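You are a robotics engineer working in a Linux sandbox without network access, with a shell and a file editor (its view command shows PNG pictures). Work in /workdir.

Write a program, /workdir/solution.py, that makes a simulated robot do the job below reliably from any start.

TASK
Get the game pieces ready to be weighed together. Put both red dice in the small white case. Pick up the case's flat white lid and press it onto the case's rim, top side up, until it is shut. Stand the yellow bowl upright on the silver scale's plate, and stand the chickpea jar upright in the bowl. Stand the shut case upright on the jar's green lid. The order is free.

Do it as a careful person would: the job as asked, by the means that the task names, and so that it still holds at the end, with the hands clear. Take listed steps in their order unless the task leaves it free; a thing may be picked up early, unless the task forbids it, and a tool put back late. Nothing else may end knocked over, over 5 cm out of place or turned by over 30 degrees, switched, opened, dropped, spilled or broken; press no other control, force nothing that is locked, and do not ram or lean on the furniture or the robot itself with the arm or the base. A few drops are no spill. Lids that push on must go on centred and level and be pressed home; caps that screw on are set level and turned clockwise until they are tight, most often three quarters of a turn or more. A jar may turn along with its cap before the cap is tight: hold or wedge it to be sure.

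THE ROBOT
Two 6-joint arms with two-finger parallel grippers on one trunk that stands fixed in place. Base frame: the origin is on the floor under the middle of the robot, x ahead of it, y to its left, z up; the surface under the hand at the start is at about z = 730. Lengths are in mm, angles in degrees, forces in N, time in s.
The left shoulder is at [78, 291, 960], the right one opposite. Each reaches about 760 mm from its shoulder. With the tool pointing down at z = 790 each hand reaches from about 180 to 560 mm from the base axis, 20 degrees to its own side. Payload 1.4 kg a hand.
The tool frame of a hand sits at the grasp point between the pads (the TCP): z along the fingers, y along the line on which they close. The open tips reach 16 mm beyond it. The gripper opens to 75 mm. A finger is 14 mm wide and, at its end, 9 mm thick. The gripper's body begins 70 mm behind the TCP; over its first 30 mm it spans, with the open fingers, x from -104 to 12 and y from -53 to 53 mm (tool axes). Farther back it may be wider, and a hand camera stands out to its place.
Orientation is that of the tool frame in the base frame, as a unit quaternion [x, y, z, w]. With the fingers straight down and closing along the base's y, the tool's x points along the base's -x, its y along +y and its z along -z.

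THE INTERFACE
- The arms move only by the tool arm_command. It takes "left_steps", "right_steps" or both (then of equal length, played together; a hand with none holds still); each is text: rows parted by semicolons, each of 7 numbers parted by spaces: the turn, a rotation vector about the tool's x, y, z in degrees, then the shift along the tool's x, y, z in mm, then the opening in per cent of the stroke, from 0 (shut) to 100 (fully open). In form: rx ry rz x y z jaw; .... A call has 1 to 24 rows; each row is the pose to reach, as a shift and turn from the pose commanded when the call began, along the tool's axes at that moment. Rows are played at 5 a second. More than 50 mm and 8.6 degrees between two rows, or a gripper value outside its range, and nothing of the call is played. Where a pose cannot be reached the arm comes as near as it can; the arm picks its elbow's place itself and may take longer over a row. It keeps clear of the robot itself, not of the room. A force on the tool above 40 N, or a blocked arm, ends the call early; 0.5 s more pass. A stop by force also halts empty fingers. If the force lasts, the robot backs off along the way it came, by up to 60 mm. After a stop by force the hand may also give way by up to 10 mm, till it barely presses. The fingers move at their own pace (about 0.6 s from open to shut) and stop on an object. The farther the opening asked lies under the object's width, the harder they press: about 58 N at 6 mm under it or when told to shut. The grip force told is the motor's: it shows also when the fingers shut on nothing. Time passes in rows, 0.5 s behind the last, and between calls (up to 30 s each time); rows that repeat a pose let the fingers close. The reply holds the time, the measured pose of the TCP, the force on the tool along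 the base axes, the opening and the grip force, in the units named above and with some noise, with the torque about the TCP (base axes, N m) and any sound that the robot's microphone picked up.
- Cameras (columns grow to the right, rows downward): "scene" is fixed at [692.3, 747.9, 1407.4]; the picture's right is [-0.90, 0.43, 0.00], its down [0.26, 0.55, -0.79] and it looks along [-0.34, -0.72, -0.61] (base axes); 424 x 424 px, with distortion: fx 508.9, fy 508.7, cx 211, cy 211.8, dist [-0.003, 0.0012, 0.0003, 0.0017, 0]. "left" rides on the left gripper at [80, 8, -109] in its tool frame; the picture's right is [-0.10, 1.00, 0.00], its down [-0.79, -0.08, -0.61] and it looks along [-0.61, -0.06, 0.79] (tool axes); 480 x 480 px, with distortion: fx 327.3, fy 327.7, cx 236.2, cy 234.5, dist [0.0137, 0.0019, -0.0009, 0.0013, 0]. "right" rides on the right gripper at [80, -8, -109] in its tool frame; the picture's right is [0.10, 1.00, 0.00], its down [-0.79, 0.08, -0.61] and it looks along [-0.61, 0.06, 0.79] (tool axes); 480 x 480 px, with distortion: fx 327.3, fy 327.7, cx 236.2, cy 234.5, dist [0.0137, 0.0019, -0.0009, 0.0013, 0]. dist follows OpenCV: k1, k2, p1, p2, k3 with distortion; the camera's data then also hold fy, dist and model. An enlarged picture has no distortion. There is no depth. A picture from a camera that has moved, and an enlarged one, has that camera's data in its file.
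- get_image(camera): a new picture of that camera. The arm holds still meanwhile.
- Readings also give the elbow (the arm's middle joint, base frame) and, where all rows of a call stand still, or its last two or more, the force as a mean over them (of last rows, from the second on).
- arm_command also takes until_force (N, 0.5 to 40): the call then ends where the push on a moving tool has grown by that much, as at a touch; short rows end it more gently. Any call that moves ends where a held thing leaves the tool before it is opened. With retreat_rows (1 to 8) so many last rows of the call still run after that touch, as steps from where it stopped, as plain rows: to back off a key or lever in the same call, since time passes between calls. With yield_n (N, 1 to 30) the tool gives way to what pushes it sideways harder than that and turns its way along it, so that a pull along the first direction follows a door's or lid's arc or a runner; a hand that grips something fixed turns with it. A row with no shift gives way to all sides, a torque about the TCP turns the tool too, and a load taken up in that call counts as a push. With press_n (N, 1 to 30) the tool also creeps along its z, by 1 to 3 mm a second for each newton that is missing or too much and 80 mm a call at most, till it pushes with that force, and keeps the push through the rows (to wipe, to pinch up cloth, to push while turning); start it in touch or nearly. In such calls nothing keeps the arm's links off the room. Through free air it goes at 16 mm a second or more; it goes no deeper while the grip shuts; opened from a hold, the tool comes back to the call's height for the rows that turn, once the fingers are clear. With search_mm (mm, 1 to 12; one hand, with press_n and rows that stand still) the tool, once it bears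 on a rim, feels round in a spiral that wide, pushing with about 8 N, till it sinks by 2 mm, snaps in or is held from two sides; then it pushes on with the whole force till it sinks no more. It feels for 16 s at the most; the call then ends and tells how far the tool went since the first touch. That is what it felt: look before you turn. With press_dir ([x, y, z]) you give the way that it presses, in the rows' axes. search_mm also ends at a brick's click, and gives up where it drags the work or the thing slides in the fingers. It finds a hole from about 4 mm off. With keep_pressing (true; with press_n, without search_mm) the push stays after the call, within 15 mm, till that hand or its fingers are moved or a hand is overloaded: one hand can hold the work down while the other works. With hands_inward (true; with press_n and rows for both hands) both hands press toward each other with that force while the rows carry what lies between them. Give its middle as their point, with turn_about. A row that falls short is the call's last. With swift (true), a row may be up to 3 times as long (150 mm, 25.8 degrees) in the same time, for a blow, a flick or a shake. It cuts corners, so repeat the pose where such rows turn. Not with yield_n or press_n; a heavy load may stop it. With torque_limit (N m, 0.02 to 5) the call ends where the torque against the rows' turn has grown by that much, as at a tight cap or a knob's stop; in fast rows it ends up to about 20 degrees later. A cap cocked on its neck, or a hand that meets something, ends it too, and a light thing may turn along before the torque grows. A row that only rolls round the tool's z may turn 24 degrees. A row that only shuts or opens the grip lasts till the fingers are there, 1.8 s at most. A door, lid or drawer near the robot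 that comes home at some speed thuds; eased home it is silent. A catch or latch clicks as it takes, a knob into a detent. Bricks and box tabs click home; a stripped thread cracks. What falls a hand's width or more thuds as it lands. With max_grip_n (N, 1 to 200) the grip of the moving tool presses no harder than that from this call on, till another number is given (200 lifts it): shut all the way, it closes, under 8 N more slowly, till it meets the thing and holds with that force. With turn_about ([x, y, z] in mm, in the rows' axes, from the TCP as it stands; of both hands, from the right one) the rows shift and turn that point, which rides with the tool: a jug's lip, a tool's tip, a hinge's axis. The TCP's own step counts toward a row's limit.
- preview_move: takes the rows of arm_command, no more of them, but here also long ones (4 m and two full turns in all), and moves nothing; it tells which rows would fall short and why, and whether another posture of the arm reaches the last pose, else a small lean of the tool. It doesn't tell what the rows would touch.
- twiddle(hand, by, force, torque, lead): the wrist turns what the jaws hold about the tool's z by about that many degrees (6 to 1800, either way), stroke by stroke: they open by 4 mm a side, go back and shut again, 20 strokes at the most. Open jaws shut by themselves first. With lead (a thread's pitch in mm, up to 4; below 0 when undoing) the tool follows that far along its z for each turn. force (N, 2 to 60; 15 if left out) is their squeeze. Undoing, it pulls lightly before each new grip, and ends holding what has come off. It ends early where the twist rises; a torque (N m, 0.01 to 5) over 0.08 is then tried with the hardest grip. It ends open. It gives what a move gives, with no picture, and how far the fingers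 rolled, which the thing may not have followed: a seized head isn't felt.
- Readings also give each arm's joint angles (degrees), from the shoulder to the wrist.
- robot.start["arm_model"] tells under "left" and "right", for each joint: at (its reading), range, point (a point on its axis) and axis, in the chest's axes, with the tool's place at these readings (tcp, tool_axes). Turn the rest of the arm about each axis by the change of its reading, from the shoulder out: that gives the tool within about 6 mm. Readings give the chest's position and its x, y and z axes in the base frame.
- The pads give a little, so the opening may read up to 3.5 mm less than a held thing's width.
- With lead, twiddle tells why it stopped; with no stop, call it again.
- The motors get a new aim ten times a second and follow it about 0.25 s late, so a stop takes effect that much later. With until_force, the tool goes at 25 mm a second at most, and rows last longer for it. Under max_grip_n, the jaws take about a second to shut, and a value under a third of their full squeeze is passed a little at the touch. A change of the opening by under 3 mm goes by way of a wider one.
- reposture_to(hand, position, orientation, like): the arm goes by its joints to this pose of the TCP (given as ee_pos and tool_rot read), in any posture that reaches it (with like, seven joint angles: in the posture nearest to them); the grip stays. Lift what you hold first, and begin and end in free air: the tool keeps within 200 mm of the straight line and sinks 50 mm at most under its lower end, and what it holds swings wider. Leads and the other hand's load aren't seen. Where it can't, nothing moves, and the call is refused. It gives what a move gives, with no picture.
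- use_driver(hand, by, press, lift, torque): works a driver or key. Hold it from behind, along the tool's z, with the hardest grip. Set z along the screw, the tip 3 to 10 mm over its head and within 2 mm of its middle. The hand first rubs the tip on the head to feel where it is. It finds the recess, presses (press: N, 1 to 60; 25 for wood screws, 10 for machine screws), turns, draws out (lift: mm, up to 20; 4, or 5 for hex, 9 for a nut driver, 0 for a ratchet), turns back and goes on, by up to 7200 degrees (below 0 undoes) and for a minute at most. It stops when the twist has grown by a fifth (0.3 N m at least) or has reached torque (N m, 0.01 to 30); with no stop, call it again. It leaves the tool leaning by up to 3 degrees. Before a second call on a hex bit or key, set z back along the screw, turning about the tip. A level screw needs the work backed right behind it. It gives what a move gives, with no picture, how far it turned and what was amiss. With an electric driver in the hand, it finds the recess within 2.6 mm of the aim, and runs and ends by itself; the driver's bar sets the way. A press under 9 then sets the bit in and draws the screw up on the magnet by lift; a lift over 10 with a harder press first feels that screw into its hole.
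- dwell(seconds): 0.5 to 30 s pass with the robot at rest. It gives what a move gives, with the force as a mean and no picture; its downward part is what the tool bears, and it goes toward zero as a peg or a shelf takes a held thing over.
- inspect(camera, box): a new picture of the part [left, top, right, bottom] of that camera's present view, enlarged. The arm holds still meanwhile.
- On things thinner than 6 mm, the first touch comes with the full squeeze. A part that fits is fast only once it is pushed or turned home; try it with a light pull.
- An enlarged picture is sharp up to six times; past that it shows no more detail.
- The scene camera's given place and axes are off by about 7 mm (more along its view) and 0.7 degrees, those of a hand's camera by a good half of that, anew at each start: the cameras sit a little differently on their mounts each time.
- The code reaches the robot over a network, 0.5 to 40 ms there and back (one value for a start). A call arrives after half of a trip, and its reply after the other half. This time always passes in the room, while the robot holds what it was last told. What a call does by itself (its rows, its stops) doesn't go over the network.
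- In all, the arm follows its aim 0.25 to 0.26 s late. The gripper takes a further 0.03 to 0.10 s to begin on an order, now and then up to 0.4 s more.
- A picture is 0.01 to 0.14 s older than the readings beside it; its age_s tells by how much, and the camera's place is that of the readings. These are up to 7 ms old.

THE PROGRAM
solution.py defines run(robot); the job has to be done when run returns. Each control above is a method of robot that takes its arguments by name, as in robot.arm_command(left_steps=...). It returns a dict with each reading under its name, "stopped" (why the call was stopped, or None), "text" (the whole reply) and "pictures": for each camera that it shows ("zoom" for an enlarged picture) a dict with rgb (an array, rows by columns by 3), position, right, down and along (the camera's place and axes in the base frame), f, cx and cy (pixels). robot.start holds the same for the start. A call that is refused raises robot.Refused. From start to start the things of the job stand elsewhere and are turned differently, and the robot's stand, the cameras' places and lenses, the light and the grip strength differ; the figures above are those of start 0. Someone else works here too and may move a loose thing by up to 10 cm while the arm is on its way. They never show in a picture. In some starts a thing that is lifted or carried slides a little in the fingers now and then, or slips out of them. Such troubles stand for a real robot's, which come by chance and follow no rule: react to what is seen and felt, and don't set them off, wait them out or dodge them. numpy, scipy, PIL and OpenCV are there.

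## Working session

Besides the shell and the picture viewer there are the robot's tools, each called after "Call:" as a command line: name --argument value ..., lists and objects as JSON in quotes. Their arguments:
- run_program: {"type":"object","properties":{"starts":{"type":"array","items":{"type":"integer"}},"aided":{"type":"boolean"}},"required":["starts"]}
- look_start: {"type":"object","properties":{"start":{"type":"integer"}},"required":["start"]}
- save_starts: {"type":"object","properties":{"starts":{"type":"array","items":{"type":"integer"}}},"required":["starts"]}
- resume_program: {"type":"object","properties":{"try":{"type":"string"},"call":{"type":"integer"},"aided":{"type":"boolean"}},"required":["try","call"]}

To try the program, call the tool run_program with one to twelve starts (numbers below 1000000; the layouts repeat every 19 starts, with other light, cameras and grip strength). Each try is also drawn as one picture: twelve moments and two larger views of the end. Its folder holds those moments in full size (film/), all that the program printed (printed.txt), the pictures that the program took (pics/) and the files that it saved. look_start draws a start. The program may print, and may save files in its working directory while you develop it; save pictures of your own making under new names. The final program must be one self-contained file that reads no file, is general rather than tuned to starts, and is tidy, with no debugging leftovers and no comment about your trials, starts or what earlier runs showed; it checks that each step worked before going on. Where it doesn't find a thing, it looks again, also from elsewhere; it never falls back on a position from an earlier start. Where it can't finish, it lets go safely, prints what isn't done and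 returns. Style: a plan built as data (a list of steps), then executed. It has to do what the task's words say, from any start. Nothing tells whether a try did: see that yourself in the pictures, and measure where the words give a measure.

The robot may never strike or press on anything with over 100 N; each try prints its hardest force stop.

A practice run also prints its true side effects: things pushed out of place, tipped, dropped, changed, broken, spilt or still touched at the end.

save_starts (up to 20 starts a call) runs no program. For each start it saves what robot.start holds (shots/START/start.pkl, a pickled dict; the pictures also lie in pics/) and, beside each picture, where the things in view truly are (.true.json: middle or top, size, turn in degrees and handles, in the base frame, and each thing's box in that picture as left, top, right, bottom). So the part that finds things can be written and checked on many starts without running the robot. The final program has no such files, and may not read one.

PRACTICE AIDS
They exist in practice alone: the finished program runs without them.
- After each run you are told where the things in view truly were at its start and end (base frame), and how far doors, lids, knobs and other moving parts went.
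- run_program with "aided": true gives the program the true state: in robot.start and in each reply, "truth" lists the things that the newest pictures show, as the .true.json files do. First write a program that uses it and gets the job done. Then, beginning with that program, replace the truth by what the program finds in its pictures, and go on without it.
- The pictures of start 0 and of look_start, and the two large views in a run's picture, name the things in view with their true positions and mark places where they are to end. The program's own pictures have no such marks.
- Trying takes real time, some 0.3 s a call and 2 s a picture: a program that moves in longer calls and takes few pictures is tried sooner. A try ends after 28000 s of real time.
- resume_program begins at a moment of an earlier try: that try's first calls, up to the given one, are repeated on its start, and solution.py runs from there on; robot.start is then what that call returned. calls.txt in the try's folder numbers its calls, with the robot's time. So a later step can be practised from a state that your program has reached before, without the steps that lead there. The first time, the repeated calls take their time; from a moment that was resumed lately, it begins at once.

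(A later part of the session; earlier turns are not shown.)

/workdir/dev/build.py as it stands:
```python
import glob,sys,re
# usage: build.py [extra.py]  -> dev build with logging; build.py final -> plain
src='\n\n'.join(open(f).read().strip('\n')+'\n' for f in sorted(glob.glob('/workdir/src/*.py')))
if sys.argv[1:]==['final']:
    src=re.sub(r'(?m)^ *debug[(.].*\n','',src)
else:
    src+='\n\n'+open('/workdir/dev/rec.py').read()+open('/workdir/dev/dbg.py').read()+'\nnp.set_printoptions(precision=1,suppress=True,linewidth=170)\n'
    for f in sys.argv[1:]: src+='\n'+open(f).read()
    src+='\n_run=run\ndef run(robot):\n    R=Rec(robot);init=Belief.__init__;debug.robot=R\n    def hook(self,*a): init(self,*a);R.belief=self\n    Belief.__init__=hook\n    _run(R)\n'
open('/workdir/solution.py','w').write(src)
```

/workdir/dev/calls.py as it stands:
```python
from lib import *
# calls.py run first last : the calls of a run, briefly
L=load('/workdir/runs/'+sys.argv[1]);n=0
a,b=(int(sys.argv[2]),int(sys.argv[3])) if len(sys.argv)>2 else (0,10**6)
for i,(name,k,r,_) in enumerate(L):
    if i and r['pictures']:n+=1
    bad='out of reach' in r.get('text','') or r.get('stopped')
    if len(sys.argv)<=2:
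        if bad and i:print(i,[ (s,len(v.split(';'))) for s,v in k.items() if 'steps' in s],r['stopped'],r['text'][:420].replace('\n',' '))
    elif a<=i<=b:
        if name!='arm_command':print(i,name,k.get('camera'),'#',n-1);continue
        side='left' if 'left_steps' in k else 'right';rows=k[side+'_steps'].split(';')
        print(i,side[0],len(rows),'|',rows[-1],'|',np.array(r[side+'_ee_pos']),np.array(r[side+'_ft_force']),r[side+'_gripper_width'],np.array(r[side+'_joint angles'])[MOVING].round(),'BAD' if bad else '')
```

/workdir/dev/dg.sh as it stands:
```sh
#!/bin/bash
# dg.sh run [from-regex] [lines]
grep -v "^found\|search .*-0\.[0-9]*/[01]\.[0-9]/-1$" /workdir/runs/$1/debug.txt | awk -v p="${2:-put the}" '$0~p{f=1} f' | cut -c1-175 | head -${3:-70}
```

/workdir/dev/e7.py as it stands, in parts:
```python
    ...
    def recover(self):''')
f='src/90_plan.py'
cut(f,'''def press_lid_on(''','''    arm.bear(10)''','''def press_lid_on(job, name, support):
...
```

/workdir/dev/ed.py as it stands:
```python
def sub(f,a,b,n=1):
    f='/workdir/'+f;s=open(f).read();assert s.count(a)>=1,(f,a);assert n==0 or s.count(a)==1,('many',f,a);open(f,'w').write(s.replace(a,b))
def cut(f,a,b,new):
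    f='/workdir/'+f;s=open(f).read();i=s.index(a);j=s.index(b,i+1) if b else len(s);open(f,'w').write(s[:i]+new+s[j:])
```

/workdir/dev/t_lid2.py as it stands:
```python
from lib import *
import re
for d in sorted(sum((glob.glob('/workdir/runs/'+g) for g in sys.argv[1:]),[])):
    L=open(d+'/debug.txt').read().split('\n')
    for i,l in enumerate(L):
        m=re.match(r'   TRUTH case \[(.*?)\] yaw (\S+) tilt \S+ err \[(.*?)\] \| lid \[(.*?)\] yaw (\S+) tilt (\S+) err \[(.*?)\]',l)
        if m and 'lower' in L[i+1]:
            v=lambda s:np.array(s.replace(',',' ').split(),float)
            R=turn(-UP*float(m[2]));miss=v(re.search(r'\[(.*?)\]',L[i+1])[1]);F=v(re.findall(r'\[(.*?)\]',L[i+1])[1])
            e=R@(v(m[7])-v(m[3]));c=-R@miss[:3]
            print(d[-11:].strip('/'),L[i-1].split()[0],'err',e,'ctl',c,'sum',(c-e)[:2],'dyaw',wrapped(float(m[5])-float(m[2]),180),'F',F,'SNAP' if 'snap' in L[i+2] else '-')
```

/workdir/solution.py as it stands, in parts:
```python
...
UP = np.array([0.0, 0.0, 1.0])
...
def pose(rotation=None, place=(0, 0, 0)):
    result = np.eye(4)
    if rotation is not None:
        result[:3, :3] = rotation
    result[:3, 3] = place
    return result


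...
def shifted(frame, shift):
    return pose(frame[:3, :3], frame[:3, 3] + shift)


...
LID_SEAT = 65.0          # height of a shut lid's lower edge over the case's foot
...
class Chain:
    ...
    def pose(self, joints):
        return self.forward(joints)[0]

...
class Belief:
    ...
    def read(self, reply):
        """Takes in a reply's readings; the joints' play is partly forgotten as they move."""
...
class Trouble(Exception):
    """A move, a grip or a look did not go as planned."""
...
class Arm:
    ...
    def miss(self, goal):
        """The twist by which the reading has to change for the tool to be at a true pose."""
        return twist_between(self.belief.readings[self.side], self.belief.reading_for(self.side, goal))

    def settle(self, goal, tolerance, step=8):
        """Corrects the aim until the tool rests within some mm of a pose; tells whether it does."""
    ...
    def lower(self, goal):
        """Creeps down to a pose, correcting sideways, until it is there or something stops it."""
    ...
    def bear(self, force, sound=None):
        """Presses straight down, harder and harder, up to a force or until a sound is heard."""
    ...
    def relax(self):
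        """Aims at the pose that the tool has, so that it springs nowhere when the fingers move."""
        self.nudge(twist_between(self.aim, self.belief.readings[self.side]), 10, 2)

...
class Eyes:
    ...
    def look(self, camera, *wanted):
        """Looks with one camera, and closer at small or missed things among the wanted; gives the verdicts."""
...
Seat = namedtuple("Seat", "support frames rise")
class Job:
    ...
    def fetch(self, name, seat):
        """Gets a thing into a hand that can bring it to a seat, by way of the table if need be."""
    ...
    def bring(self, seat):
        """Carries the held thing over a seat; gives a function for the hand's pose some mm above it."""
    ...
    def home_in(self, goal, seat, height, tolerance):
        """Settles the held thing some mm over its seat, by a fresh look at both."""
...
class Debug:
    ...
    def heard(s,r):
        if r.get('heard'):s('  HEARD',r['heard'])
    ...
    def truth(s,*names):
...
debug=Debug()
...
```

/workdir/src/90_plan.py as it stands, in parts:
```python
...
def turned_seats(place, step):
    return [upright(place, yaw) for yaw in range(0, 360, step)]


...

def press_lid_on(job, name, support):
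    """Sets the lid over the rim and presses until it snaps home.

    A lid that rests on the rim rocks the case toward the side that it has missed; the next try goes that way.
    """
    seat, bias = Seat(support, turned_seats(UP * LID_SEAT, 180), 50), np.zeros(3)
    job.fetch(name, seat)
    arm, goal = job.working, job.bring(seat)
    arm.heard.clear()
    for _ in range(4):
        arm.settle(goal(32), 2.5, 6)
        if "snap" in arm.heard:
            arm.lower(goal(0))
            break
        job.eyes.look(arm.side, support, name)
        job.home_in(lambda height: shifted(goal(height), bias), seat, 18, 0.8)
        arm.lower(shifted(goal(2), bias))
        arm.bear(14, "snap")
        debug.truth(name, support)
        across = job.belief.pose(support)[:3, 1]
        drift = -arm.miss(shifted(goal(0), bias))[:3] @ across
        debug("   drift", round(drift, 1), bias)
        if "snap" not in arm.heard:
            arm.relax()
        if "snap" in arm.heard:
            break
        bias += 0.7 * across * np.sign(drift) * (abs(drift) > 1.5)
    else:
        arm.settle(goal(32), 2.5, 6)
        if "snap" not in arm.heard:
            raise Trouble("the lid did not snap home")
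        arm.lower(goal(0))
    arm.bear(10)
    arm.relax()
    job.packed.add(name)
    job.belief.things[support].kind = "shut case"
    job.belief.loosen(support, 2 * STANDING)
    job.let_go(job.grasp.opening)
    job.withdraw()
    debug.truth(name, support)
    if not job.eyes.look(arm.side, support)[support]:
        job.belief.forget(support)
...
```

```bash
cd /workdir/dev; cat > e8.py <<'EOF'
from ed import *
f='src/90_plan.py'
cut(f,'''def press_lid_on(''','''    arm.bear(10)''','''def press_lid_on(job, name, support):
    """Sets the lid over the rim and presses until it snaps home, which it may still do as the hand lets up.

    A lid that catches on the rim rocks the case toward that side, so the next try is aimed a little that way.
    """
    seat, bias = Seat(support, turned_seats(UP * LID_SEAT, 180), 50), np.zeros(3)
    job.fetch(name, seat)
    arm, centred = job.working, job.bring(seat)

    def goal(height):
        return shifted(centred(height), bias)

    arm.heard.clear()
    arm.settle(goal(32), 2.5)
    for _ in range(4):
        job.eyes.look(arm.side, support, name)
        job.home_in(goal, seat, 18, 0.8)
        arm.lower(goal(2))
        arm.bear(14, "snap")
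        debug.truth(name, support)
        across = job.belief.pose(support)[:3, 1]
        rocked = -arm.miss(goal(0))[:3] @ across
        debug("   rocked", round(rocked, 1), bias)
        if "snap" not in arm.heard:
            arm.relax()
        if "snap" not in arm.heard:
            arm.settle(goal(32), 2.5, 6)
        if "snap" in arm.heard:
            break
        bias += 0.7 * across * np.sign(rocked) * (abs(rocked) > 1.5)
    else:
        raise Trouble("the lid did not snap home")
    arm.lower(goal(0))
''')
EOF
python3 e8.py; python3 build.py; python3 -c "
import ast;ast.parse(open('/workdir/solution.py').read())"; cat t_plan.py | head -30
```

```text
from lib import *
import time,json,types
for s in eval(sys.argv[1]):
    st=pickle.load(open(f'/workdir/shots/{s}/start.pkl','rb'));J=Job(types.SimpleNamespace(start=st));B=J.belief;t0=time.time();tr=[]
    for f in glob.glob(f'/workdir/shots/{s}/pics/*.true.json'):
        x=json.load(open(f));tr+=[t for t in (x['things'] if isinstance(x,dict) else x) if not any(t['name']==u['name'] and t.get('centre')==u.get('centre') for u in tr)]
    for n,f in truth_poses(tr).items():B.put(n,f,STANDING);J.ground.append(f[:2,3])
    out=[]
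    def go(n,seat):
        c=J.choose(n,B.pose(n),seat)
        if not c:
            for k,rest in enumerate(itertools.islice(J.rests(n),24)):
                c=J.choose(n,J.goals(rest)[0],seat);f=c and J.choose(n,B.pose(n),rest)
                if f:out.append(f'RELAY{k}{f[0].side[0]}{rest.frames[0][:2,3]}');B.put(n,J.goals(rest)[0],STANDING);break
            else:out.append(n+' FAIL');return
        a,g=c;p=a.polar(B.pose(n)@g.frame);h=[h for _,k,h in J.placings(a,inverse(g.frame),seat) if a.reaches(h,10)][0];q=a.polar(h)
        out.append(f"{n}:{a.side[0]} p{60+p[5]:.0f} c{g.cost:.0f} {p[0]:.0f}/{p[3]:.0f}>{q[0]:.0f}/{q[3]:.0f} e{a.chain.solve(h,True)[2]:.0f}")
    for d in ('die 1','die 2'):go(d,Seat('case',[f@pose(turn(l))@pose(None,-8*UP) for l in [np.zeros(3)]+[a*l for a in np.eye(3)[:2] for l in (-30,-15,15,30)] for f in turned_seats(UP*81,90)],40));B.forget(d)
    go('lid',Seat('case',turned_seats(UP*65,180),50));B.forget('lid');B.things['case'].kind='shut case'
    def so(job,n,sup,shift=0):go(n,Seat(sup,turned_seats(STANDS[n].place+shift,10),STANDS[n].rise));B.put(n,B.pose(sup)@upright(STANDS[n].place+shift,0),STANDING)
    import lib;lib.stand_on=so
    stand_on_plate(J,'bowl','scale');so(J,'jar','bowl');so(J,'case','jar')
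    print(s,' | '.join(out),round(time.time()-t0),flush=True)
```

Call:
run_program --starts '[40,41,42,43,44,45,46,47,48,49,52,54]' --aided true

```text
start 40: the program ran to its end; ended at 592 s after 361 calls; force stops 0; side effects: none; picture: runs/019_start40/film.png
truly, at the start (base frame, mm): dice middle [378.0, -119.0, 738.0], turned 159.0 degrees; small case middle [324.0, -57.0, 765.0], turned 17.0 degrees; dice middle [279.0, 55.0, 738.0], turned 111.0 degrees; bowl middle [453.0, -367.0, 758.0], turned 41.0 degrees; kitchen scale pan top [572.0, -145.0, 748.0], turned -135.0 degrees; chickpea jar middle [462.0, 138.0, 784.0], turned 108.0 degrees; chickpea jar lid middle [462.0, 138.0, 834.0], turned 108.0 degrees; small case lid middle [426.0, 30.0, 735.0], turned -135.0 degrees; kitchen scale tare button middle [460.0, -110.0, 749.0], slid to -0.0 (shut 0.0, open 2.0)
truly, at the end (base frame, mm): small case middle [322.0, -58.0, 765.0], turned 17.0 degrees; bowl middle [453.0, -2.0, 758.0], turned 64.0 degrees; kitchen scale pan top [572.0, -145.0, 748.0], turned -135.0 degrees; chickpea jar middle [462.0, 138.0, 784.0], turned 108.0 degrees; chickpea jar lid middle [462.0, 138.0, 834.0], turned 108.0 degrees; small case lid middle [322.0, -58.0, 800.0], turned -163.0 degrees; kitchen scale tare button middle [460.0, -110.0, 749.0], slid to -0.0 (shut 0.0, open 2.0)
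truly, parts that move: kitchen scale tare button slides from 0 (shut) to 2 (open) mm: -0 at the start, -0 to -0 on the way, -0 at the end
put the first die in the case
put the second die in the case
press the lid onto the case
stand the bowl on the scale
  trouble: the scale is not where it was
  trouble: can't find the scale
stand the bowl on the scale
  trouble: can't find the scale
  trouble: stopped in row 15 (right hand): the arm was blocked; the commanded pose is now the measured one
not done: stand the bowl on the scale; stand the jar in the bowl; stand the case on the jar

start 41: the program ran to its end; ended at 349 s after 309 calls; force stops 0; side effects: none; picture: runs/019_start41/film.png
truly, at the start (base frame, mm): dice middle [430.0, -49.0, 738.0], turned -94.0 degrees; small case middle [387.0, -28.0, 765.0], turned 31.0 degrees; dice middle [542.0, 229.0, 738.0], turned -114.0 degrees; bowl middle [528.0, -289.0, 758.0], turned -14.0 degrees; kitchen scale pan top [680.0, -37.0, 748.0], turned -135.0 degrees; chickpea jar middle [759.0, 218.0, 784.0], turned 116.0 degrees; chickpea jar lid middle [759.0, 218.0, 834.0], turned 116.0 degrees; small case lid middle [535.0, 139.0, 735.0], turned -135.0 degrees; kitchen scale tare button middle [568.0, -2.0, 749.0], slid to -0.0 (shut 0.0, open 2.0)
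truly, at the end (base frame, mm): small case middle [684.0, -41.0, 902.0], turned 26.0 degrees; bowl middle [679.0, -39.0, 776.0], turned 0.0 degrees; kitchen scale pan top [680.0, -37.0, 748.0], turned -135.0 degrees; chickpea jar middle [683.0, -39.0, 809.0], turned 93.0 degrees; chickpea jar lid middle [683.0, -39.0, 859.0], turned 93.0 degrees
truly, parts that move: kitchen scale tare button slides from 0 (shut) to 2 (open) mm: -0 at the start, -0 to -0 on the way, -0 at the end
put the first die in the case
put the second die in the case
press the lid onto the case
stand the bowl on the scale
stand the jar in the bowl
stand the case on the jar
the job is done

start 42: the program ran to its end; ended at 357 s after 332 calls; force stops 0; side effects: none; picture: runs/019_start42/film.png
truly, at the start (base frame, mm): dice middle [317.0, -65.0, 738.0], turned 2.0 degrees; small case middle [418.0, -25.0, 765.0], turned 77.0 degrees; dice middle [284.0, -26.0, 738.0], turned -169.0 degrees; bowl middle [448.0, -189.0, 758.0], turned -21.0 degrees; kitchen scale pan top [629.0, -88.0, 748.0], turned -135.0 degrees; chickpea jar middle [664.0, 285.0, 784.0], turned -85.0 degrees; chickpea jar lid middle [664.0, 285.0, 834.0], turned -85.0 degrees; small case lid middle [484.0, 88.0, 735.0], turned -135.0 degrees; kitchen scale tare button middle [517.0, -53.0, 749.0], slid to -0.0 (shut 0.0, open 2.0); kitchen scale middle [617.0, -75.0, 739.0], turned -135.0 degrees
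truly, at the end (base frame, mm): small case middle [629.0, -92.0, 902.0], turned 25.0 degrees; bowl middle [631.0, -88.0, 776.0], turned -76.0 degrees; kitchen scale pan top [629.0, -88.0, 748.0], turned -135.0 degrees; chickpea jar middle [630.0, -91.0, 809.0], turned -121.0 degrees; chickpea jar lid middle [630.0, -91.0, 859.0], turned -121.0 degrees
truly, parts that move: kitchen scale tare button slides from 0 (shut) to 2 (open) mm: -0 at the start, -0 to -0 on the way, -0 at the end
put the first die in the case
  trouble: the die 1 is not where it was
put the first die in the case
put the second die in the case
press the lid onto the case
stand the bowl on the scale
stand the jar in the bowl
stand the case on the jar
the job is done

start 43: the program ran to its end; ended at 335 s after 316 calls; force stops 0; side effects: none; picture: runs/019_start43/film.png
truly, at the start (base frame, mm): dice middle [422.0, -190.0, 738.0], turned 121.0 degrees; small case middle [509.0, -198.0, 765.0], turned 179.0 degrees; dice middle [303.0, -24.0, 738.0], turned 161.0 degrees; bowl middle [627.0, -306.0, 758.0], turned 179.0 degrees; kitchen scale pan top [657.0, -15.0, 748.0], turned -90.0 degrees; chickpea jar middle [525.0, 255.0, 784.0], turned 5.0 degrees; chickpea jar lid middle [525.0, 255.0, 834.0], turned 5.0 degrees; small case lid middle [430.0, 6.0, 735.0], turned -90.0 degrees; kitchen scale tare button middle [553.0, -70.0, 749.0], slid to -0.0 (shut 0.0, open 2.0)
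truly, at the end (base frame, mm): small case middle [658.0, -12.0, 902.0], turned -157.0 degrees; bowl middle [657.0, -12.0, 776.0], turned 168.0 degrees; chickpea jar middle [661.0, -13.0, 809.0], turned -22.0 degrees; chickpea jar lid middle [661.0, -13.0, 859.0], turned -22.0 degrees
truly, parts that move: kitchen scale tare button slides from 0 (shut) to 2 (open) mm: -0 at the start, -0 to -0 on the way, -0 at the end
put the first die in the case
  trouble: the die 1 is not where it was
put the first die in the case
put the second die in the case
press the lid onto the case
stand the bowl on the scale
stand the jar in the bowl
stand the case on the jar
the job is done

start 44: the program ran to its end; ended at 225 s after 209 calls; force stops 0; side effects: none; picture: runs/019_start44/film.png
truly, at the start (base frame, mm): dice middle [190.0, -87.0, 738.0], turned -41.0 degrees; small case middle [389.0, 81.0, 765.0], turned -140.0 degrees; dice middle [399.0, 11.0, 738.0], turned 19.0 degrees; bowl middle [372.0, -329.0, 758.0], turned 151.0 degrees; kitchen scale pan top [598.0, -132.0, 748.0], turned -135.0 degrees; chickpea jar middle [547.0, 154.0, 784.0], turned 177.0 degrees; chickpea jar lid middle [547.0, 154.0, 834.0], turned 177.0 degrees; kitchen scale tare button middle [485.0, -97.0, 749.0], slid to -0.0 (shut 0.0, open 2.0); small case lid middle [452.0, 43.0, 735.0], turned -135.0 degrees; kitchen scale middle [585.0, -119.0, 739.0], turned -135.0 degrees
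truly, at the end (base frame, mm): dice middle [465.0, -16.0, 738.0], turned 179.0 degrees; small case middle [389.0, 81.0, 765.0], turned -140.0 degrees; dice middle [388.0, 82.0, 742.0], turned 40.0 degrees; bowl middle [601.0, -131.0, 776.0], turned -151.0 degrees; chickpea jar middle [600.0, -133.0, 809.0], turned 149.0 degrees; chickpea jar lid middle [600.0, -133.0, 859.0], turned 149.0 degrees
truly, parts that move: kitchen scale tare button slides from 0 (shut) to 2 (open) mm: -0 at the start, -0 to -0 on the way, -0 at the end
put the first die in the case
  trouble: there is no free way
put the first die in the case
  trouble: there is no free way
put the first die in the case
  trouble: there is no free way
put the first die in the case
  trouble: there is no free way
put the first die in the case
  trouble: there is no free way
put the first die in the case
  trouble: there is no free way
put the second die in the case
stand the bowl on the scale
stand the jar in the bowl
not done: put the first die in the case; press the lid onto the case; stand the case on the jar

start 45: the program ran to its end; ended at 394 s after 374 calls; force stops 0; side effects: none; picture: runs/019_start45/film.png
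truly, at the start (base frame, mm): dice middle [215.0, -120.0, 738.0], turned -105.0 degrees; small case middle [346.0, -30.0, 765.0], turned 20.0 degrees; dice middle [373.0, 45.0, 738.0], turned -160.0 degrees; bowl middle [383.0, -261.0, 758.0], turned 111.0 degrees; kitchen scale pan top [567.0, -102.0, 748.0], turned -135.0 degrees; chickpea jar middle [632.0, 83.0, 784.0], turned -111.0 degrees; chickpea jar lid middle [632.0, 83.0, 834.0], turned -111.0 degrees; small case lid middle [421.0, 74.0, 735.0], turned -135.0 degrees; kitchen scale tare button middle [455.0, -67.0, 749.0], slid to -0.0 (shut 0.0, open 2.0); kitchen scale middle [554.0, -89.0, 739.0], turned -135.0 degrees
truly, at the end (base frame, mm): small case middle [571.0, -108.0, 902.0], turned 18.0 degrees; bowl middle [569.0, -104.0, 776.0], turned 94.0 degrees; kitchen scale pan top [567.0, -102.0, 748.0], turned -135.0 degrees; chickpea jar middle [572.0, -107.0, 809.0], turned -122.0 degrees; chickpea jar lid middle [572.0, -107.0, 859.0], turned -122.0 degrees
truly, parts that move: kitchen scale tare button slides from 0 (shut) to 2 (open) mm: -0 at the start, -0 to -0 on the way, -0 at the end
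put the first die in the case
put the second die in the case
press the lid onto the case
stand the bowl on the scale
stand the jar in the bowl
stand the case on the jar
the job is done

start 46: the program ran to its end; ended at 286 s after 293 calls; force stops 0; side effects: none; picture: runs/019_start46/film.png
truly, at the start (base frame, mm): dice middle [251.0, -331.0, 738.0], turned 46.0 degrees; small case middle [399.0, -258.0, 765.0], turned 172.0 degrees; dice middle [364.0, -326.0, 738.0], turned -130.0 degrees; bowl middle [284.0, -533.0, 758.0], turned -66.0 degrees; kitchen scale pan top [485.0, -507.0, 748.0], turned -180.0 degrees; chickpea jar middle [678.0, -184.0, 784.0], turned 93.0 degrees; chickpea jar lid middle [678.0, -184.0, 834.0], turned 93.0 degrees; kitchen scale tare button middle [430.0, -403.0, 749.0], slid to -0.0 (shut 0.0, open 2.0); kitchen scale middle [485.0, -489.0, 739.0], turned -180.0 degrees; small case lid middle [506.0, -280.0, 735.0], turned -180.0 degrees
truly, at the end (base frame, mm): small case middle [491.0, -509.0, 902.0], turned 149.0 degrees; bowl middle [485.0, -507.0, 776.0], turned -38.0 degrees; kitchen scale pan top [485.0, -507.0, 748.0], turned -180.0 degrees; chickpea jar middle [489.0, -508.0, 809.0], turned 53.0 degrees; chickpea jar lid middle [489.0, -508.0, 859.0], turned 53.0 degrees; small case lid middle [491.0, -509.0, 937.0], turned 150.0 degrees; kitchen scale tare button middle [430.0, -403.0, 749.0], slid to -0.0 (shut 0.0, open 2.0); kitchen scale middle [485.0, -489.0, 739.0], turned -180.0 degrees
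truly, parts that move: kitchen scale tare button slides from 0 (shut) to 2 (open) mm: -0 at the start, -0 to -0 on the way, -0 at the end
put the first die in the case
put the second die in the case
press the lid onto the case
stand the bowl on the scale
stand the jar in the bowl
stand the case on the jar
the job is done

start 47: the program ran to its end; ended at 261 s after 202 calls; force stops 0; side effects: none; picture: runs/019_start47/film.png
truly, at the start (base frame, mm): dice middle [377.0, -160.0, 738.0], turned -32.0 degrees; small case middle [467.0, -202.0, 765.0], turned -20.0 degrees; dice middle [533.0, -185.0, 738.0], turned -41.0 degrees; bowl middle [188.0, -518.0, 758.0], turned -77.0 degrees; kitchen scale pan top [539.0, -507.0, 748.0], turned -180.0 degrees; chickpea jar middle [716.0, -175.0, 784.0], turned 64.0 degrees; chickpea jar lid middle [716.0, -175.0, 834.0], turned 64.0 degrees; kitchen scale tare button middle [484.0, -403.0, 749.0], slid to -0.0 (shut 0.0, open 2.0); kitchen scale middle [539.0, -489.0, 739.0], turned -180.0 degrees; small case lid middle [560.0, -280.0, 735.0], turned -180.0 degrees
truly, at the end (base frame, mm): small case middle [467.0, -202.0, 765.0], turned -19.0 degrees; bowl middle [103.0, -557.0, 758.0], turned -75.0 degrees; kitchen scale pan top [539.0, -507.0, 748.0], turned -180.0 degrees; chickpea jar middle [716.0, -175.0, 784.0], turned 64.0 degrees; chickpea jar lid middle [716.0, -175.0, 834.0], turned 64.0 degrees; kitchen scale tare button middle [484.0, -403.0, 749.0], slid to -0.0 (shut 0.0, open 2.0); small case lid middle [467.0, -202.0, 800.0], turned 161.0 degrees; kitchen scale middle [539.0, -489.0, 739.0], turned -180.0 degrees
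truly, parts that move: kitchen scale tare button slides from 0 (shut) to 2 (open) mm: -0 at the start, -0 to -0 on the way, -0 at the end
put the first die in the case
put the second die in the case
press the lid onto the case
stand the bowl on the scale
  trouble: the bowl is not where it was
stand the bowl on the scale
  trouble: no grip takes the bowl to the scale
stand the bowl on the scale
  trouble: no grip takes the bowl to the scale
stand the bowl on the scale
  trouble: no grip takes the bowl to the scale
stand the bowl on the scale
  trouble: no grip takes the bowl to the scale
stand the bowl on the scale
  trouble: no grip takes the bowl to the scale
not done: stand the bowl on the scale; stand the jar in the bowl; stand the case on the jar

start 48: the program ran to its end; ended at 325 s after 324 calls; force stops 5, the hardest at 40 N; side effects: none; picture: runs/019_start48/film.png
truly, at the start (base frame, mm): dice middle [362.0, -39.0, 738.0], turned -152.0 degrees; small case middle [409.0, -171.0, 765.0], turned 26.0 degrees; dice middle [278.0, -121.0, 738.0], turned -131.0 degrees; bowl middle [649.0, -185.0, 758.0], turned 8.0 degrees; kitchen scale pan top [607.0, 3.0, 748.0], turned -90.0 degrees; chickpea jar middle [472.0, 169.0, 784.0], turned -74.0 degrees; chickpea jar lid middle [472.0, 169.0, 834.0], turned -74.0 degrees; small case lid middle [380.0, 24.0, 735.0], turned -90.0 degrees; kitchen scale tare button middle [503.0, -52.0, 749.0], slid to -0.0 (shut 0.0, open 2.0); kitchen scale middle [589.0, 3.0, 739.0], turned -90.0 degrees
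truly, at the end (base frame, mm): small case middle [590.0, 4.0, 902.0], turned 29.0 degrees; bowl middle [598.0, 4.0, 776.0], turned 40.0 degrees; kitchen scale pan top [607.0, 3.0, 748.0], turned -90.0 degrees; chickpea jar middle [595.0, 4.0, 809.0], turned -81.0 degrees; chickpea jar lid middle [595.0, 4.0, 859.0], turned -81.0 degrees
truly, parts that move: kitchen scale tare button slides from 0 (shut) to 2 (open) mm: -0 at the start, -0 to -0 on the way, -0 at the end
put the first die in the case
put the second die in the case
press the lid onto the case
stand the bowl on the scale
  trouble: stopped in row 6 (right hand): the force on the tool passed its limit at 40 N (the readings are from after the stop); the commanded pose is now the measured one
stand the bowl on the scale
  trouble: stopped in row 2 (right hand): the force on the tool passed its limit at 40 N (the readings are from after the stop); the commanded pose is now the measured one
stand the bowl on the scale
  trouble: stopped in row 4 (right hand): the force on the tool passed its limit at 40 N (the readings are from after the stop); the commanded pose is now the measured one
stand the bowl on the scale
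  trouble: stopped in row 4 (right hand): the force on the tool passed its limit at 40 N (the readings are from after the stop); the commanded pose is now the measured one
stand the bowl on the scale
  trouble: stopped in row 5 (right hand): the force on the tool passed its limit at 40 N (the readings are from after the stop); the commanded pose is now the measured one
stand the bowl on the scale
stand the jar in the bowl
stand the case on the jar
the job is done

start 49: the program ran to its end; ended at 322 s after 311 calls; force stops 0; side effects: none; picture: runs/019_start49/film.png
truly, at the start (base frame, mm): dice middle [413.0, -124.0, 738.0], turned 162.0 degrees; small case middle [363.0, -148.0, 765.0], turned -40.0 degrees; dice middle [340.0, -25.0, 738.0], turned -100.0 degrees; bowl middle [415.0, -385.0, 758.0], turned -93.0 degrees; kitchen scale pan top [648.0, -183.0, 748.0], turned -135.0 degrees; chickpea jar middle [473.0, 93.0, 784.0], turned -125.0 degrees; chickpea jar lid middle [473.0, 93.0, 834.0], turned -126.0 degrees; small case lid middle [503.0, -8.0, 735.0], turned -135.0 degrees; kitchen scale tare button middle [536.0, -148.0, 749.0], slid to -0.0 (shut 0.0, open 2.0); kitchen scale middle [636.0, -170.0, 739.0], turned -135.0 degrees
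truly, at the end (base frame, mm): dice middle [651.0, -194.0, 878.0], turned -162.0 degrees; small case middle [652.0, -186.0, 902.0], turned -77.0 degrees; dice middle [654.0, -176.0, 878.0], turned -169.0 degrees; bowl middle [650.0, -186.0, 776.0], turned -122.0 degrees; kitchen scale pan top [648.0, -183.0, 748.0], turned -135.0 degrees; chickpea jar middle [651.0, -186.0, 809.0], turned -157.0 degrees; chickpea jar lid middle [651.0, -187.0, 859.0], turned -157.0 degrees
truly, parts that move: kitchen scale tare button slides from 0 (shut) to 2 (open) mm: -0 at the start, -0 to -0 on the way, -0 at the end
put the first die in the case
put the second die in the case
press the lid onto the case
stand the bowl on the scale
stand the jar in the bowl
stand the case on the jar
the job is done

start 52: the program ran to its end; ended at 327 s after 309 calls; force stops 0; side effects: none; picture: runs/019_start52/film.png
truly, at the start (base frame, mm): dice middle [472.0, -109.0, 738.0], turned -103.0 degrees; small case middle [417.0, 17.0, 765.0], turned 37.0 degrees; dice middle [394.0, 77.0, 738.0], turned -127.0 degrees; bowl middle [453.0, -311.0, 758.0], turned 130.0 degrees; kitchen scale pan top [712.0, -176.0, 748.0], turned -135.0 degrees; chickpea jar middle [626.0, 121.0, 784.0], turned 90.0 degrees; chickpea jar lid middle [626.0, 121.0, 834.0], turned 90.0 degrees; small case lid middle [566.0, -1.0, 735.0], turned -135.0 degrees; kitchen scale tare button middle [600.0, -141.0, 749.0], slid to -0.0 (shut 0.0, open 2.0)
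truly, at the end (base frame, mm): dice middle [722.0, -172.0, 894.0], turned -76.0 degrees; small case middle [723.0, -173.0, 902.0], turned 14.0 degrees; bowl middle [715.0, -176.0, 776.0], turned -175.0 degrees; kitchen scale pan top [712.0, -176.0, 748.0], turned -135.0 degrees; chickpea jar middle [718.0, -174.0, 809.0], turned 73.0 degrees; chickpea jar lid middle [718.0, -174.0, 859.0], turned 73.0 degrees
truly, parts that move: kitchen scale tare button slides from 0 (shut) to 2 (open) mm: -0 at the start, -0 to -0 on the way, -0 at the end
put the first die in the case
put the second die in the case
press the lid onto the case
stand the bowl on the scale
stand the jar in the bowl
stand the case on the jar
the job is done

start 54: the program ran to its end; ended at 379 s after 352 calls; force stops 0; side effects: none; picture: runs/019_start54/film.png
truly, at the start (base frame, mm): dice middle [211.0, -37.0, 738.0], turned -32.0 degrees; small case middle [320.0, -84.0, 765.0], turned 56.0 degrees; dice middle [424.0, -69.0, 738.0], turned -119.0 degrees; bowl middle [463.0, -339.0, 758.0], turned -117.0 degrees; kitchen scale pan top [591.0, -126.0, 748.0], turned -135.0 degrees; chickpea jar middle [550.0, 153.0, 784.0], turned -124.0 degrees; chickpea jar lid middle [550.0, 153.0, 834.0], turned -124.0 degrees; small case lid middle [445.0, 50.0, 735.0], turned -135.0 degrees; kitchen scale tare button middle [479.0, -91.0, 749.0], slid to -0.0 (shut 0.0, open 2.0); kitchen scale middle [578.0, -113.0, 739.0], turned -135.0 degrees
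truly, at the end (base frame, mm): small case middle [600.0, -120.0, 902.0], turned 11.0 degrees; bowl middle [593.0, -122.0, 776.0], turned -45.0 degrees; kitchen scale pan top [591.0, -126.0, 748.0], turned -135.0 degrees; chickpea jar middle [597.0, -120.0, 809.0], turned -153.0 degrees; chickpea jar lid middle [597.0, -120.0, 859.0], turned -153.0 degrees
truly, parts that move: kitchen scale tare button slides from 0 (shut) to 2 (open) mm: -0 at the start, -0 to -0 on the way, -0 at the end
put the first die in the case
put the second die in the case
press the lid onto the case
stand the bowl on the scale
stand the jar in the bowl
  trouble: stopped in row 7 (left hand): the held thing left the tool; the commanded pose is now the measured one
stand the jar in the bowl
stand the case on the jar
the job is done
```

```bash
cd /workdir/dev; grep -h "rocked\|^   bear.*snap" ../runs/019_*/debug.txt | grep rocked | tr '\n' ';'; echo; python3 t_lid2.py '019_*'; ./dg.sh 019_start40 "stand the bowl" 40; grep "scale" ../runs/019_start40/debug.txt | head -30 | cut -c1-160
```

```text
   rocked -1.2 [0. 0. 0.];   rocked -0.7 [0. 0. 0.];   rocked 0.1 [0. 0. 0.];   rocked -0.4 [0. 0. 0.];   rocked 2.5 [0. 0. 0.];   rocked -0.8 [-0.2  0.7  0. ];   rocked -0.1 [0. 0. 0.];   rocked -0.3 [0. 0. 0.];   rocked -0.1 [0. 0. 0.];   rocked -1.1 [0. 0. 0.];   rocked 0.1 [0. 0. 0.];   rocked 0.4 [0. 0. 0.];
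019_start40 #82 err [-2.7  -0.95 -0.1 ] ctl [-0.01 -0.73  3.7 ] sum [2.68 0.23] dyaw 0.0 F [ 2.6 -3.8  3.9] SNAP
019_start41 #52 err [ 0.41 -1.06 -0.3 ] ctl [ 0.03 -3.64  1.7 ] sum [-0.38 -2.57] dyaw -1.0 F [-4.5  3.   4.2] SNAP
019_start42 #60 err [ 0.6  -0.37  1.3 ] ctl [-0.87 -1.12  0.6 ] sum [-1.47 -0.75] dyaw -1.0 F [ 4.2 -3.   4.2] SNAP
019_start43 #56 err [-0.69 -0.81  1.2 ] ctl [-0.18 -1.2   0.4 ] sum [ 0.51 -0.39] dyaw 0.0 F [ 0.7 -0.3  3.4] SNAP
019_start45 #52 err [0.1  1.45 0.5 ] ctl [0.54 0.02 3.4 ] sum [ 0.44 -1.44] dyaw 0.0 F [ 3.4 -5.   4. ] -
019_start45 #57 err [-0.22  1.14  0.3 ] ctl [-0.56  0.52 -0.2 ] sum [-0.33 -0.62] dyaw 0.0 F [-2.4  2.8  1.7] SNAP
019_start46 #51 err [-0.58 -0.89 -0.1 ] ctl [ 0.73 -0.2   0.3 ] sum [1.32 0.69] dyaw 1.0 F [-3.2 -0.6  0.2] SNAP
019_start47 #55 err [ 1.45  0.71 -1.4 ] ctl [ 1.17  0.3  -0.1 ] sum [-0.28 -0.41] dyaw 0.0 F [-0.7 -0.2  1.1] SNAP
019_start48 #52 err [ 0.71  0.1  -1.5 ] ctl [ 0.68 -0.66 -0.3 ] sum [-0.04 -0.76] dyaw 0.0 F [ 0.9 -0.2  1.8] SNAP
019_start49 #51 err [ 1.23  1.33 -1.1 ] ctl [1.61 4.71 1.6 ] sum [0.38 3.38] dyaw 0.0 F [-3.1 -1.8  5.3] SNAP
019_start52 #52 err [1.5 0.5 0.1] ctl [0.3 0.4 0.6] sum [-1.2 -0.1] dyaw 0.0 F [0.5 1.1 3.1] SNAP
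019_start54 #51 err [ 1.09 -0.72 -0.2 ] ctl [-0.41 -1.36  3.4 ] sum [-1.49 -0.65] dyaw 0.0 F [ 0.  -1.3  4.7] SNAP
stand the bowl on the scale
pick bowl right [399.5 -19.4 780.6   6.7  16.6  29.8   4.5]
   #85 r bowl+0.79/0.9/0
   #86 r bowl+0.86/0.9/0
  at grasp [ 0.7 -0.3  0.6  0.   0.2 -0.1] [-0.4 -0.7  0.7]
   TRUTH bowl [453, -367, 758] yaw 41 tilt 0 err [ 0.5 -2.   0. ]
  width 2.6
   #87 r bowl+0.89/0.6/5
   TRUTH bowl [456, -366, 787] yaw 36 tilt 3 err [-0.5 -1.8 -0.2]
   #88 r scale+0.89/0.7/1 bowl+0.77/0.6/1
   #89 s scale-0.42/0.7/-1 (again)-0.54/0.7/-1 bowl+0.83/0.7/4
   #90 r bowl+0.94/0.6/1
   #91 s scale-0.44/0.7/-1 (again)-0.57/0.7/-1
  trouble: the scale is not where it was
   #92 s bowl+0.93/0.7/2 jar+0.77/1.0/2 case+0.74/1.0/1
   #93 r bowl+0.89/0.6/0
   #94 s bowl+0.93/0.7/3 jar+0.78/1.0/2 case+0.74/1.0/1
   #95 l 
   #96 s jar+0.76/1.0/1 case+0.73/1.0/1
   #101 l jar+0.86/1.0/2
   #106 l jar+0.86/0.4/1
   #107 l jar+0.92/0.9/1 case+0.69/1.0/1
   #108 l search scale+0.54/0.8/10 search scale-0.54/0.8/10
   #109 l search scale+0.54/0.8/10 search scale-0.54/0.8/10
   #110 l 
   #113 l jar+0.93/0.4/0
   #114 l jar+0.80/0.9/1 case+0.82/0.5/3
  trouble: can't find the scale
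stand the bowl on the scale
   #119 r bowl+0.87/0.6/1
   #120 s jar+0.77/1.0/1 case+0.73/1.0/1
   #127 l 
   #128 s jar+0.76/1.0/1 case+0.73/1.0/1
   #135 l jar+0.86/1.0/1
   #140 l jar+0.90/0.4/1
   #141 l jar+0.93/1.0/1 case+0.64/1.0/1
   #142 l search scale+0.52/0.7/7 search scale-0.52/0.7/7
   #143 l search scale+0.53/0.7/7 search scale-0.53/0.7/7
   #144 l 
   #147 l jar+0.95/0.5/0
   #2 s search scale-0.24/0.9/-1 search scale-0.26/0.9/-1
   #3 s search scale-0.23/0.9/-1 search scale-0.22/0.7/-1
   #11 s search scale+0.57/0.9/10 search scale-0.37/0.9/-1
   #12 s search scale-0.24/0.9/-1 search scale-0.24/0.7/-1
   #20 s search scale+0.61/0.8/8 search scale-0.33/0.9/-1
   #22 l search scale+0.52/0.9/9 search scale-0.17/0.9/-1
   #23 l search scale+0.52/0.9/1 search scale-0.42/0.6/-1
   #26 l search scale+0.57/0.8/10 search scale-0.57/0.8/10
   #28 l search scale-0.29/1.0/-1 search scale-0.30/1.0/-1
   #31 l search scale+0.59/0.9/12 search scale-0.15/0.9/-1
   #32 l search scale+0.59/1.0/3 search scale-0.41/1.0/-1
   #34 r search scale-0.29/1.0/-1 search scale-0.11/1.0/-1
   #36 r search scale+0.75/0.6/4 search scale-0.30/0.7/-1
found scale right [ 559.6 -130.1  730. ]
   #38 r scale+0.75/0.5/2 bowl+0.81/1.0/1 die 2+0.85/0.9/1
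   #39 s scale+0.68/0.8/7 bowl+0.93/0.8/8 jar+0.76/1.0/2 lid+0.70/1.0/0 case+0.86/1.0/3
   #46 r scale+0.81/0.6/5 jar+0.92/0.5/6 lid+0.97/0.5/2 case+0.92/1.0/2 die 1+1.00/0.4/0 die 2+1.00/1.0/1
   #49 r scale+0.71/0.4/5 case+0.64/0.7/2 die 1+0.70/0.4/0 die 2+0.97/1.0/2
   #51 r scale+0.69/0.5/1 case+0.83/1.0/2 die 2+0.97/1.0/1
   #54 s scale+0.67/0.8/7 bowl+0.56/0.5/1 jar+0.77/1.0/1 lid+0.69/1.0/0 case+0.90/1.0/2
   #61 r scale+0.83/0.6/2 jar+0.88/0.4/3 lid+0.97/0.5/1 case+0.85/1.0/1 die 2+1.00/0.4/0
   #64 r scale+0.73/0.5/5 case+0.72/0.8/2 die 2+0.87/0.4/0
   #66 r scale+0.78/0.5/2 case+0.87/1.0/4
   #69 s scale+0.66/0.8/7 bowl+0.58/0.4/1 jar+0.76/1.0/1 lid+0.72/1.0/0 case+1.00/1.0/2
   #70 l scale+0.57/0.6/4 lid+0.93/1.0/5
   #78 l scale+0.71/0.6/2 lid+0.80/1.0/0 case+0.91/0.6/2
   #81 l scale+0.70/0.6/2 lid+0.81/1.0/0 case+0.89/0.5/1
   #83 l scale+0.75/0.6/2 case+0.89/1.0/2
   #84 s scale+0.70/0.8/7 bowl+0.88/0.9/7 jar+0.77/1.0/1 case+0.78/1.0/3
stand the bowl on the scale
```

```bash
cd /workdir/dev; ./dg.sh 019_start48 "stand the bowl" 60; python3 calls.py 019_start48 | cut -c1-260
```

```text
stand the bowl on the scale
pick bowl right [552.2  15.8 780.6  42.9 -16.6  29.8  -4.5]
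   #55 r scale-0.14/0.9/-1 (again)-0.11/0.9/-1 bowl-0.00/0.9/-1 (again)+0.91/0.9/35
   #56 r scale-0.48/0.6/-1 (again)-0.45/0.6/-1 bowl-0.05/0.9/-1 (again)-0.54/0.9/-1
   #57 r bowl-0.05/0.9/-1 (again)-0.45/0.9/-1
   #58 s bowl+0.89/1.0/10
  at grasp [-0.2  0.8 -0.8 -0.1  0.2  0.1] [-9.2 -4.2  0.7]
   TRUTH bowl [649, -185, 758] yaw 8 tilt 0 err [2.4 4.3 0. ]
  width 1.9
   #59 r scale+0.71/0.4/7 bowl-0.40/0.5/-1 (again)+0.83/0.5/9
   TRUTH bowl [652, -189, 789] yaw 10 tilt 1 err [-1.1  3.9 -9. ]
  trouble: stopped in row 6 (right hand): the force on the tool passed its limit at 40 N (the readings are from after the stop); the commanded pose is now the measured one
   #60 s scale+0.93/0.8/3 bowl+0.81/0.9/10 jar+0.81/1.0/3
   STALE bowl [606.0, -160.0, 766.0] 10 [3.6 8.5]
stand the bowl on the scale
  trouble: stopped in row 2 (right hand): the force on the tool passed its limit at 40 N (the readings are from after the stop); the commanded pose is now the measured one
   #61 s scale+0.96/0.8/1 bowl+0.82/0.9/6 jar+0.80/1.0/3
   STALE bowl [605.0, -161.0, 770.0] 10 [-12.9  -2.2]
stand the bowl on the scale
  trouble: stopped in row 4 (right hand): the force on the tool passed its limit at 40 N (the readings are from after the stop); the commanded pose is now the measured one
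   #62 s scale+0.90/0.9/2 bowl+0.92/0.9/2 jar+0.81/1.0/3
   STALE bowl [602.0, -150.0, 786.0] 9 [-4.5 -0.2]
stand the bowl on the scale
  trouble: stopped in row 4 (right hand): the force on the tool passed its limit at 40 N (the readings are from after the stop); the commanded pose is now the measured one
   #63 s scale+0.94/0.9/2 bowl+0.87/1.0/9 jar+0.80/1.0/3 case+0.59/0.7/1
   STALE bowl [597.0, -122.0, 784.0] 10 [-2.6 -0.2]
stand the bowl on the scale
  trouble: stopped in row 5 (right hand): the force on the tool passed its limit at 40 N (the readings are from after the stop); the commanded pose is now the measured one
   #64 s scale+0.97/0.8/1 bowl+0.84/0.9/4 jar+0.80/1.0/3 case+0.58/1.0/1
   STALE bowl [595.0, -103.0, 791.0] 9 [3.5 2.8]
stand the bowl on the scale
   #65 r scale+0.88/0.8/8 bowl+0.77/0.6/2
   #66 s scale+0.99/0.3/6 bowl+0.96/1.0/13
   #67 r scale+0.76/0.8/3 bowl+0.90/0.6/2
   TRUTH scale [589, 3, 739] yaw -90 tilt 0 err [0.4 4.  0. ] | bowl [606, 3, 794] yaw 39 tilt 1 err [ 1.1  3.9 -1.9]
   lower 4 [ 1.3  1.3  0.8  0.6 -0.4 -0.2] [ 5.8  3.8 -1. ]
   bear 4 5.7 [-4.4 -3.9  4.5] ['snap']
   TRUTH bowl [601, 1, 776] yaw 39 tilt 0 err [-1.1  3.9 -7.8]
   TRUTH bowl [599, 3, 776] yaw 40 tilt 0 err [ 2.  -0.9  0. ]
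   #68 r scale+0.76/0.8/1 bowl+0.94/0.8/1
   #69 s scale+0.94/0.3/1 bowl+0.97/1.0/9
  stands [-0.1 -6.3 -0.9] 0.2
   #70 s scale+0.95/0.4/3 bowl+0.99/1.0/4 jar+0.80/1.0/3 case+0.68/1.0/1
stand the jar in the bowl
pick jar left [426.7 -17.1 840.4  -0.6  -0.  -10.    0. ]
   #71 l scale+0.63/0.8/8 bowl+0.85/0.9/7 jar+0.93/0.9/8
   #72 l scale+0.55/0.8/1 bowl+0.93/0.7/2 jar+0.97/0.9/1
  at grasp [-0.8  0.4  0.3  0.   0.1  0.2] [0.5 0.4 2.1]
   TRUTH jar [472, 169, 784] yaw -74 tilt 0 err [ 0.6  2.  -0. ]
  width 55.9
   #73 l scale+0.59/0.6/7 bowl+0.80/0.5/1 jar+0.79/0.8/2
   TRUTH jar [468, 170, 814] yaw -74 tilt 1 err [-2.7  4.4  1.3]
   #74 l bowl+1.00/0.3/2 jar+0.77/0.8/0
   #75 s bowl+0.96/0.8/9 jar+0.67/0.8/4
   #76 l bowl+0.82/0.4/2 jar+0.71/0.8/6
   TRUTH bowl [598, 4, 776] yaw 40 tilt 0 err [ 2.   1.3 -0.2] | jar [597, 5, 824] yaw -80 tilt 3 err [3.6 0.1 2.2]
   lower 6 [-0.   0.6 -7.3  0.1  0.3  0.4] [-1.1  1.4 -2.2]
   bear 3 6.7 [ 2.3 -0.1  4.9] []
   TRUTH jar [593, 5, 810] yaw -81 tilt 2 err [ 2.   0.4 -0.6]
   TRUTH jar [595, 4, 809] yaw -81 tilt 0 err [ 1.9  3.  -0.2]
163 [('right_steps', 12)] stopped in row 6 (right hand): the force on the tool passed its limit at 40 N (the readings are from after the stop); the commanded pose is now the measured one time: 170.6 left_ee_pos: [261.8, 443.8, 1000.8] left_tool_rot: [-0.265, 0
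165 [('right_steps', 10)] stopped in row 2 (right hand): the force on the tool passed its limit at 40 N (the readings are from after the stop); the commanded pose is now the measured one time: 172.2 left_ee_pos: [261.9, 443.6, 1000.8] left_tool_rot: [-0.265, 0
167 [('right_steps', 11)] stopped in row 4 (right hand): the force on the tool passed its limit at 40 N (the readings are from after the stop); the commanded pose is now the measured one time: 174.3 left_ee_pos: [261.9, 443.7, 1000.8] left_tool_rot: [-0.265, 0
169 [('right_steps', 9)] stopped in row 4 (right hand): the force on the tool passed its limit at 40 N (the readings are from after the stop); the commanded pose is now the measured one time: 176.2 left_ee_pos: [261.9, 443.7, 1000.8] left_tool_rot: [-0.265, 0.
171 [('right_steps', 9)] stopped in row 5 (right hand): the force on the tool passed its limit at 40 N (the readings are from after the stop); the commanded pose is now the measured one time: 178.3 left_ee_pos: [261.5, 444.2, 1000.7] left_tool_rot: [-0.266, 0.
```

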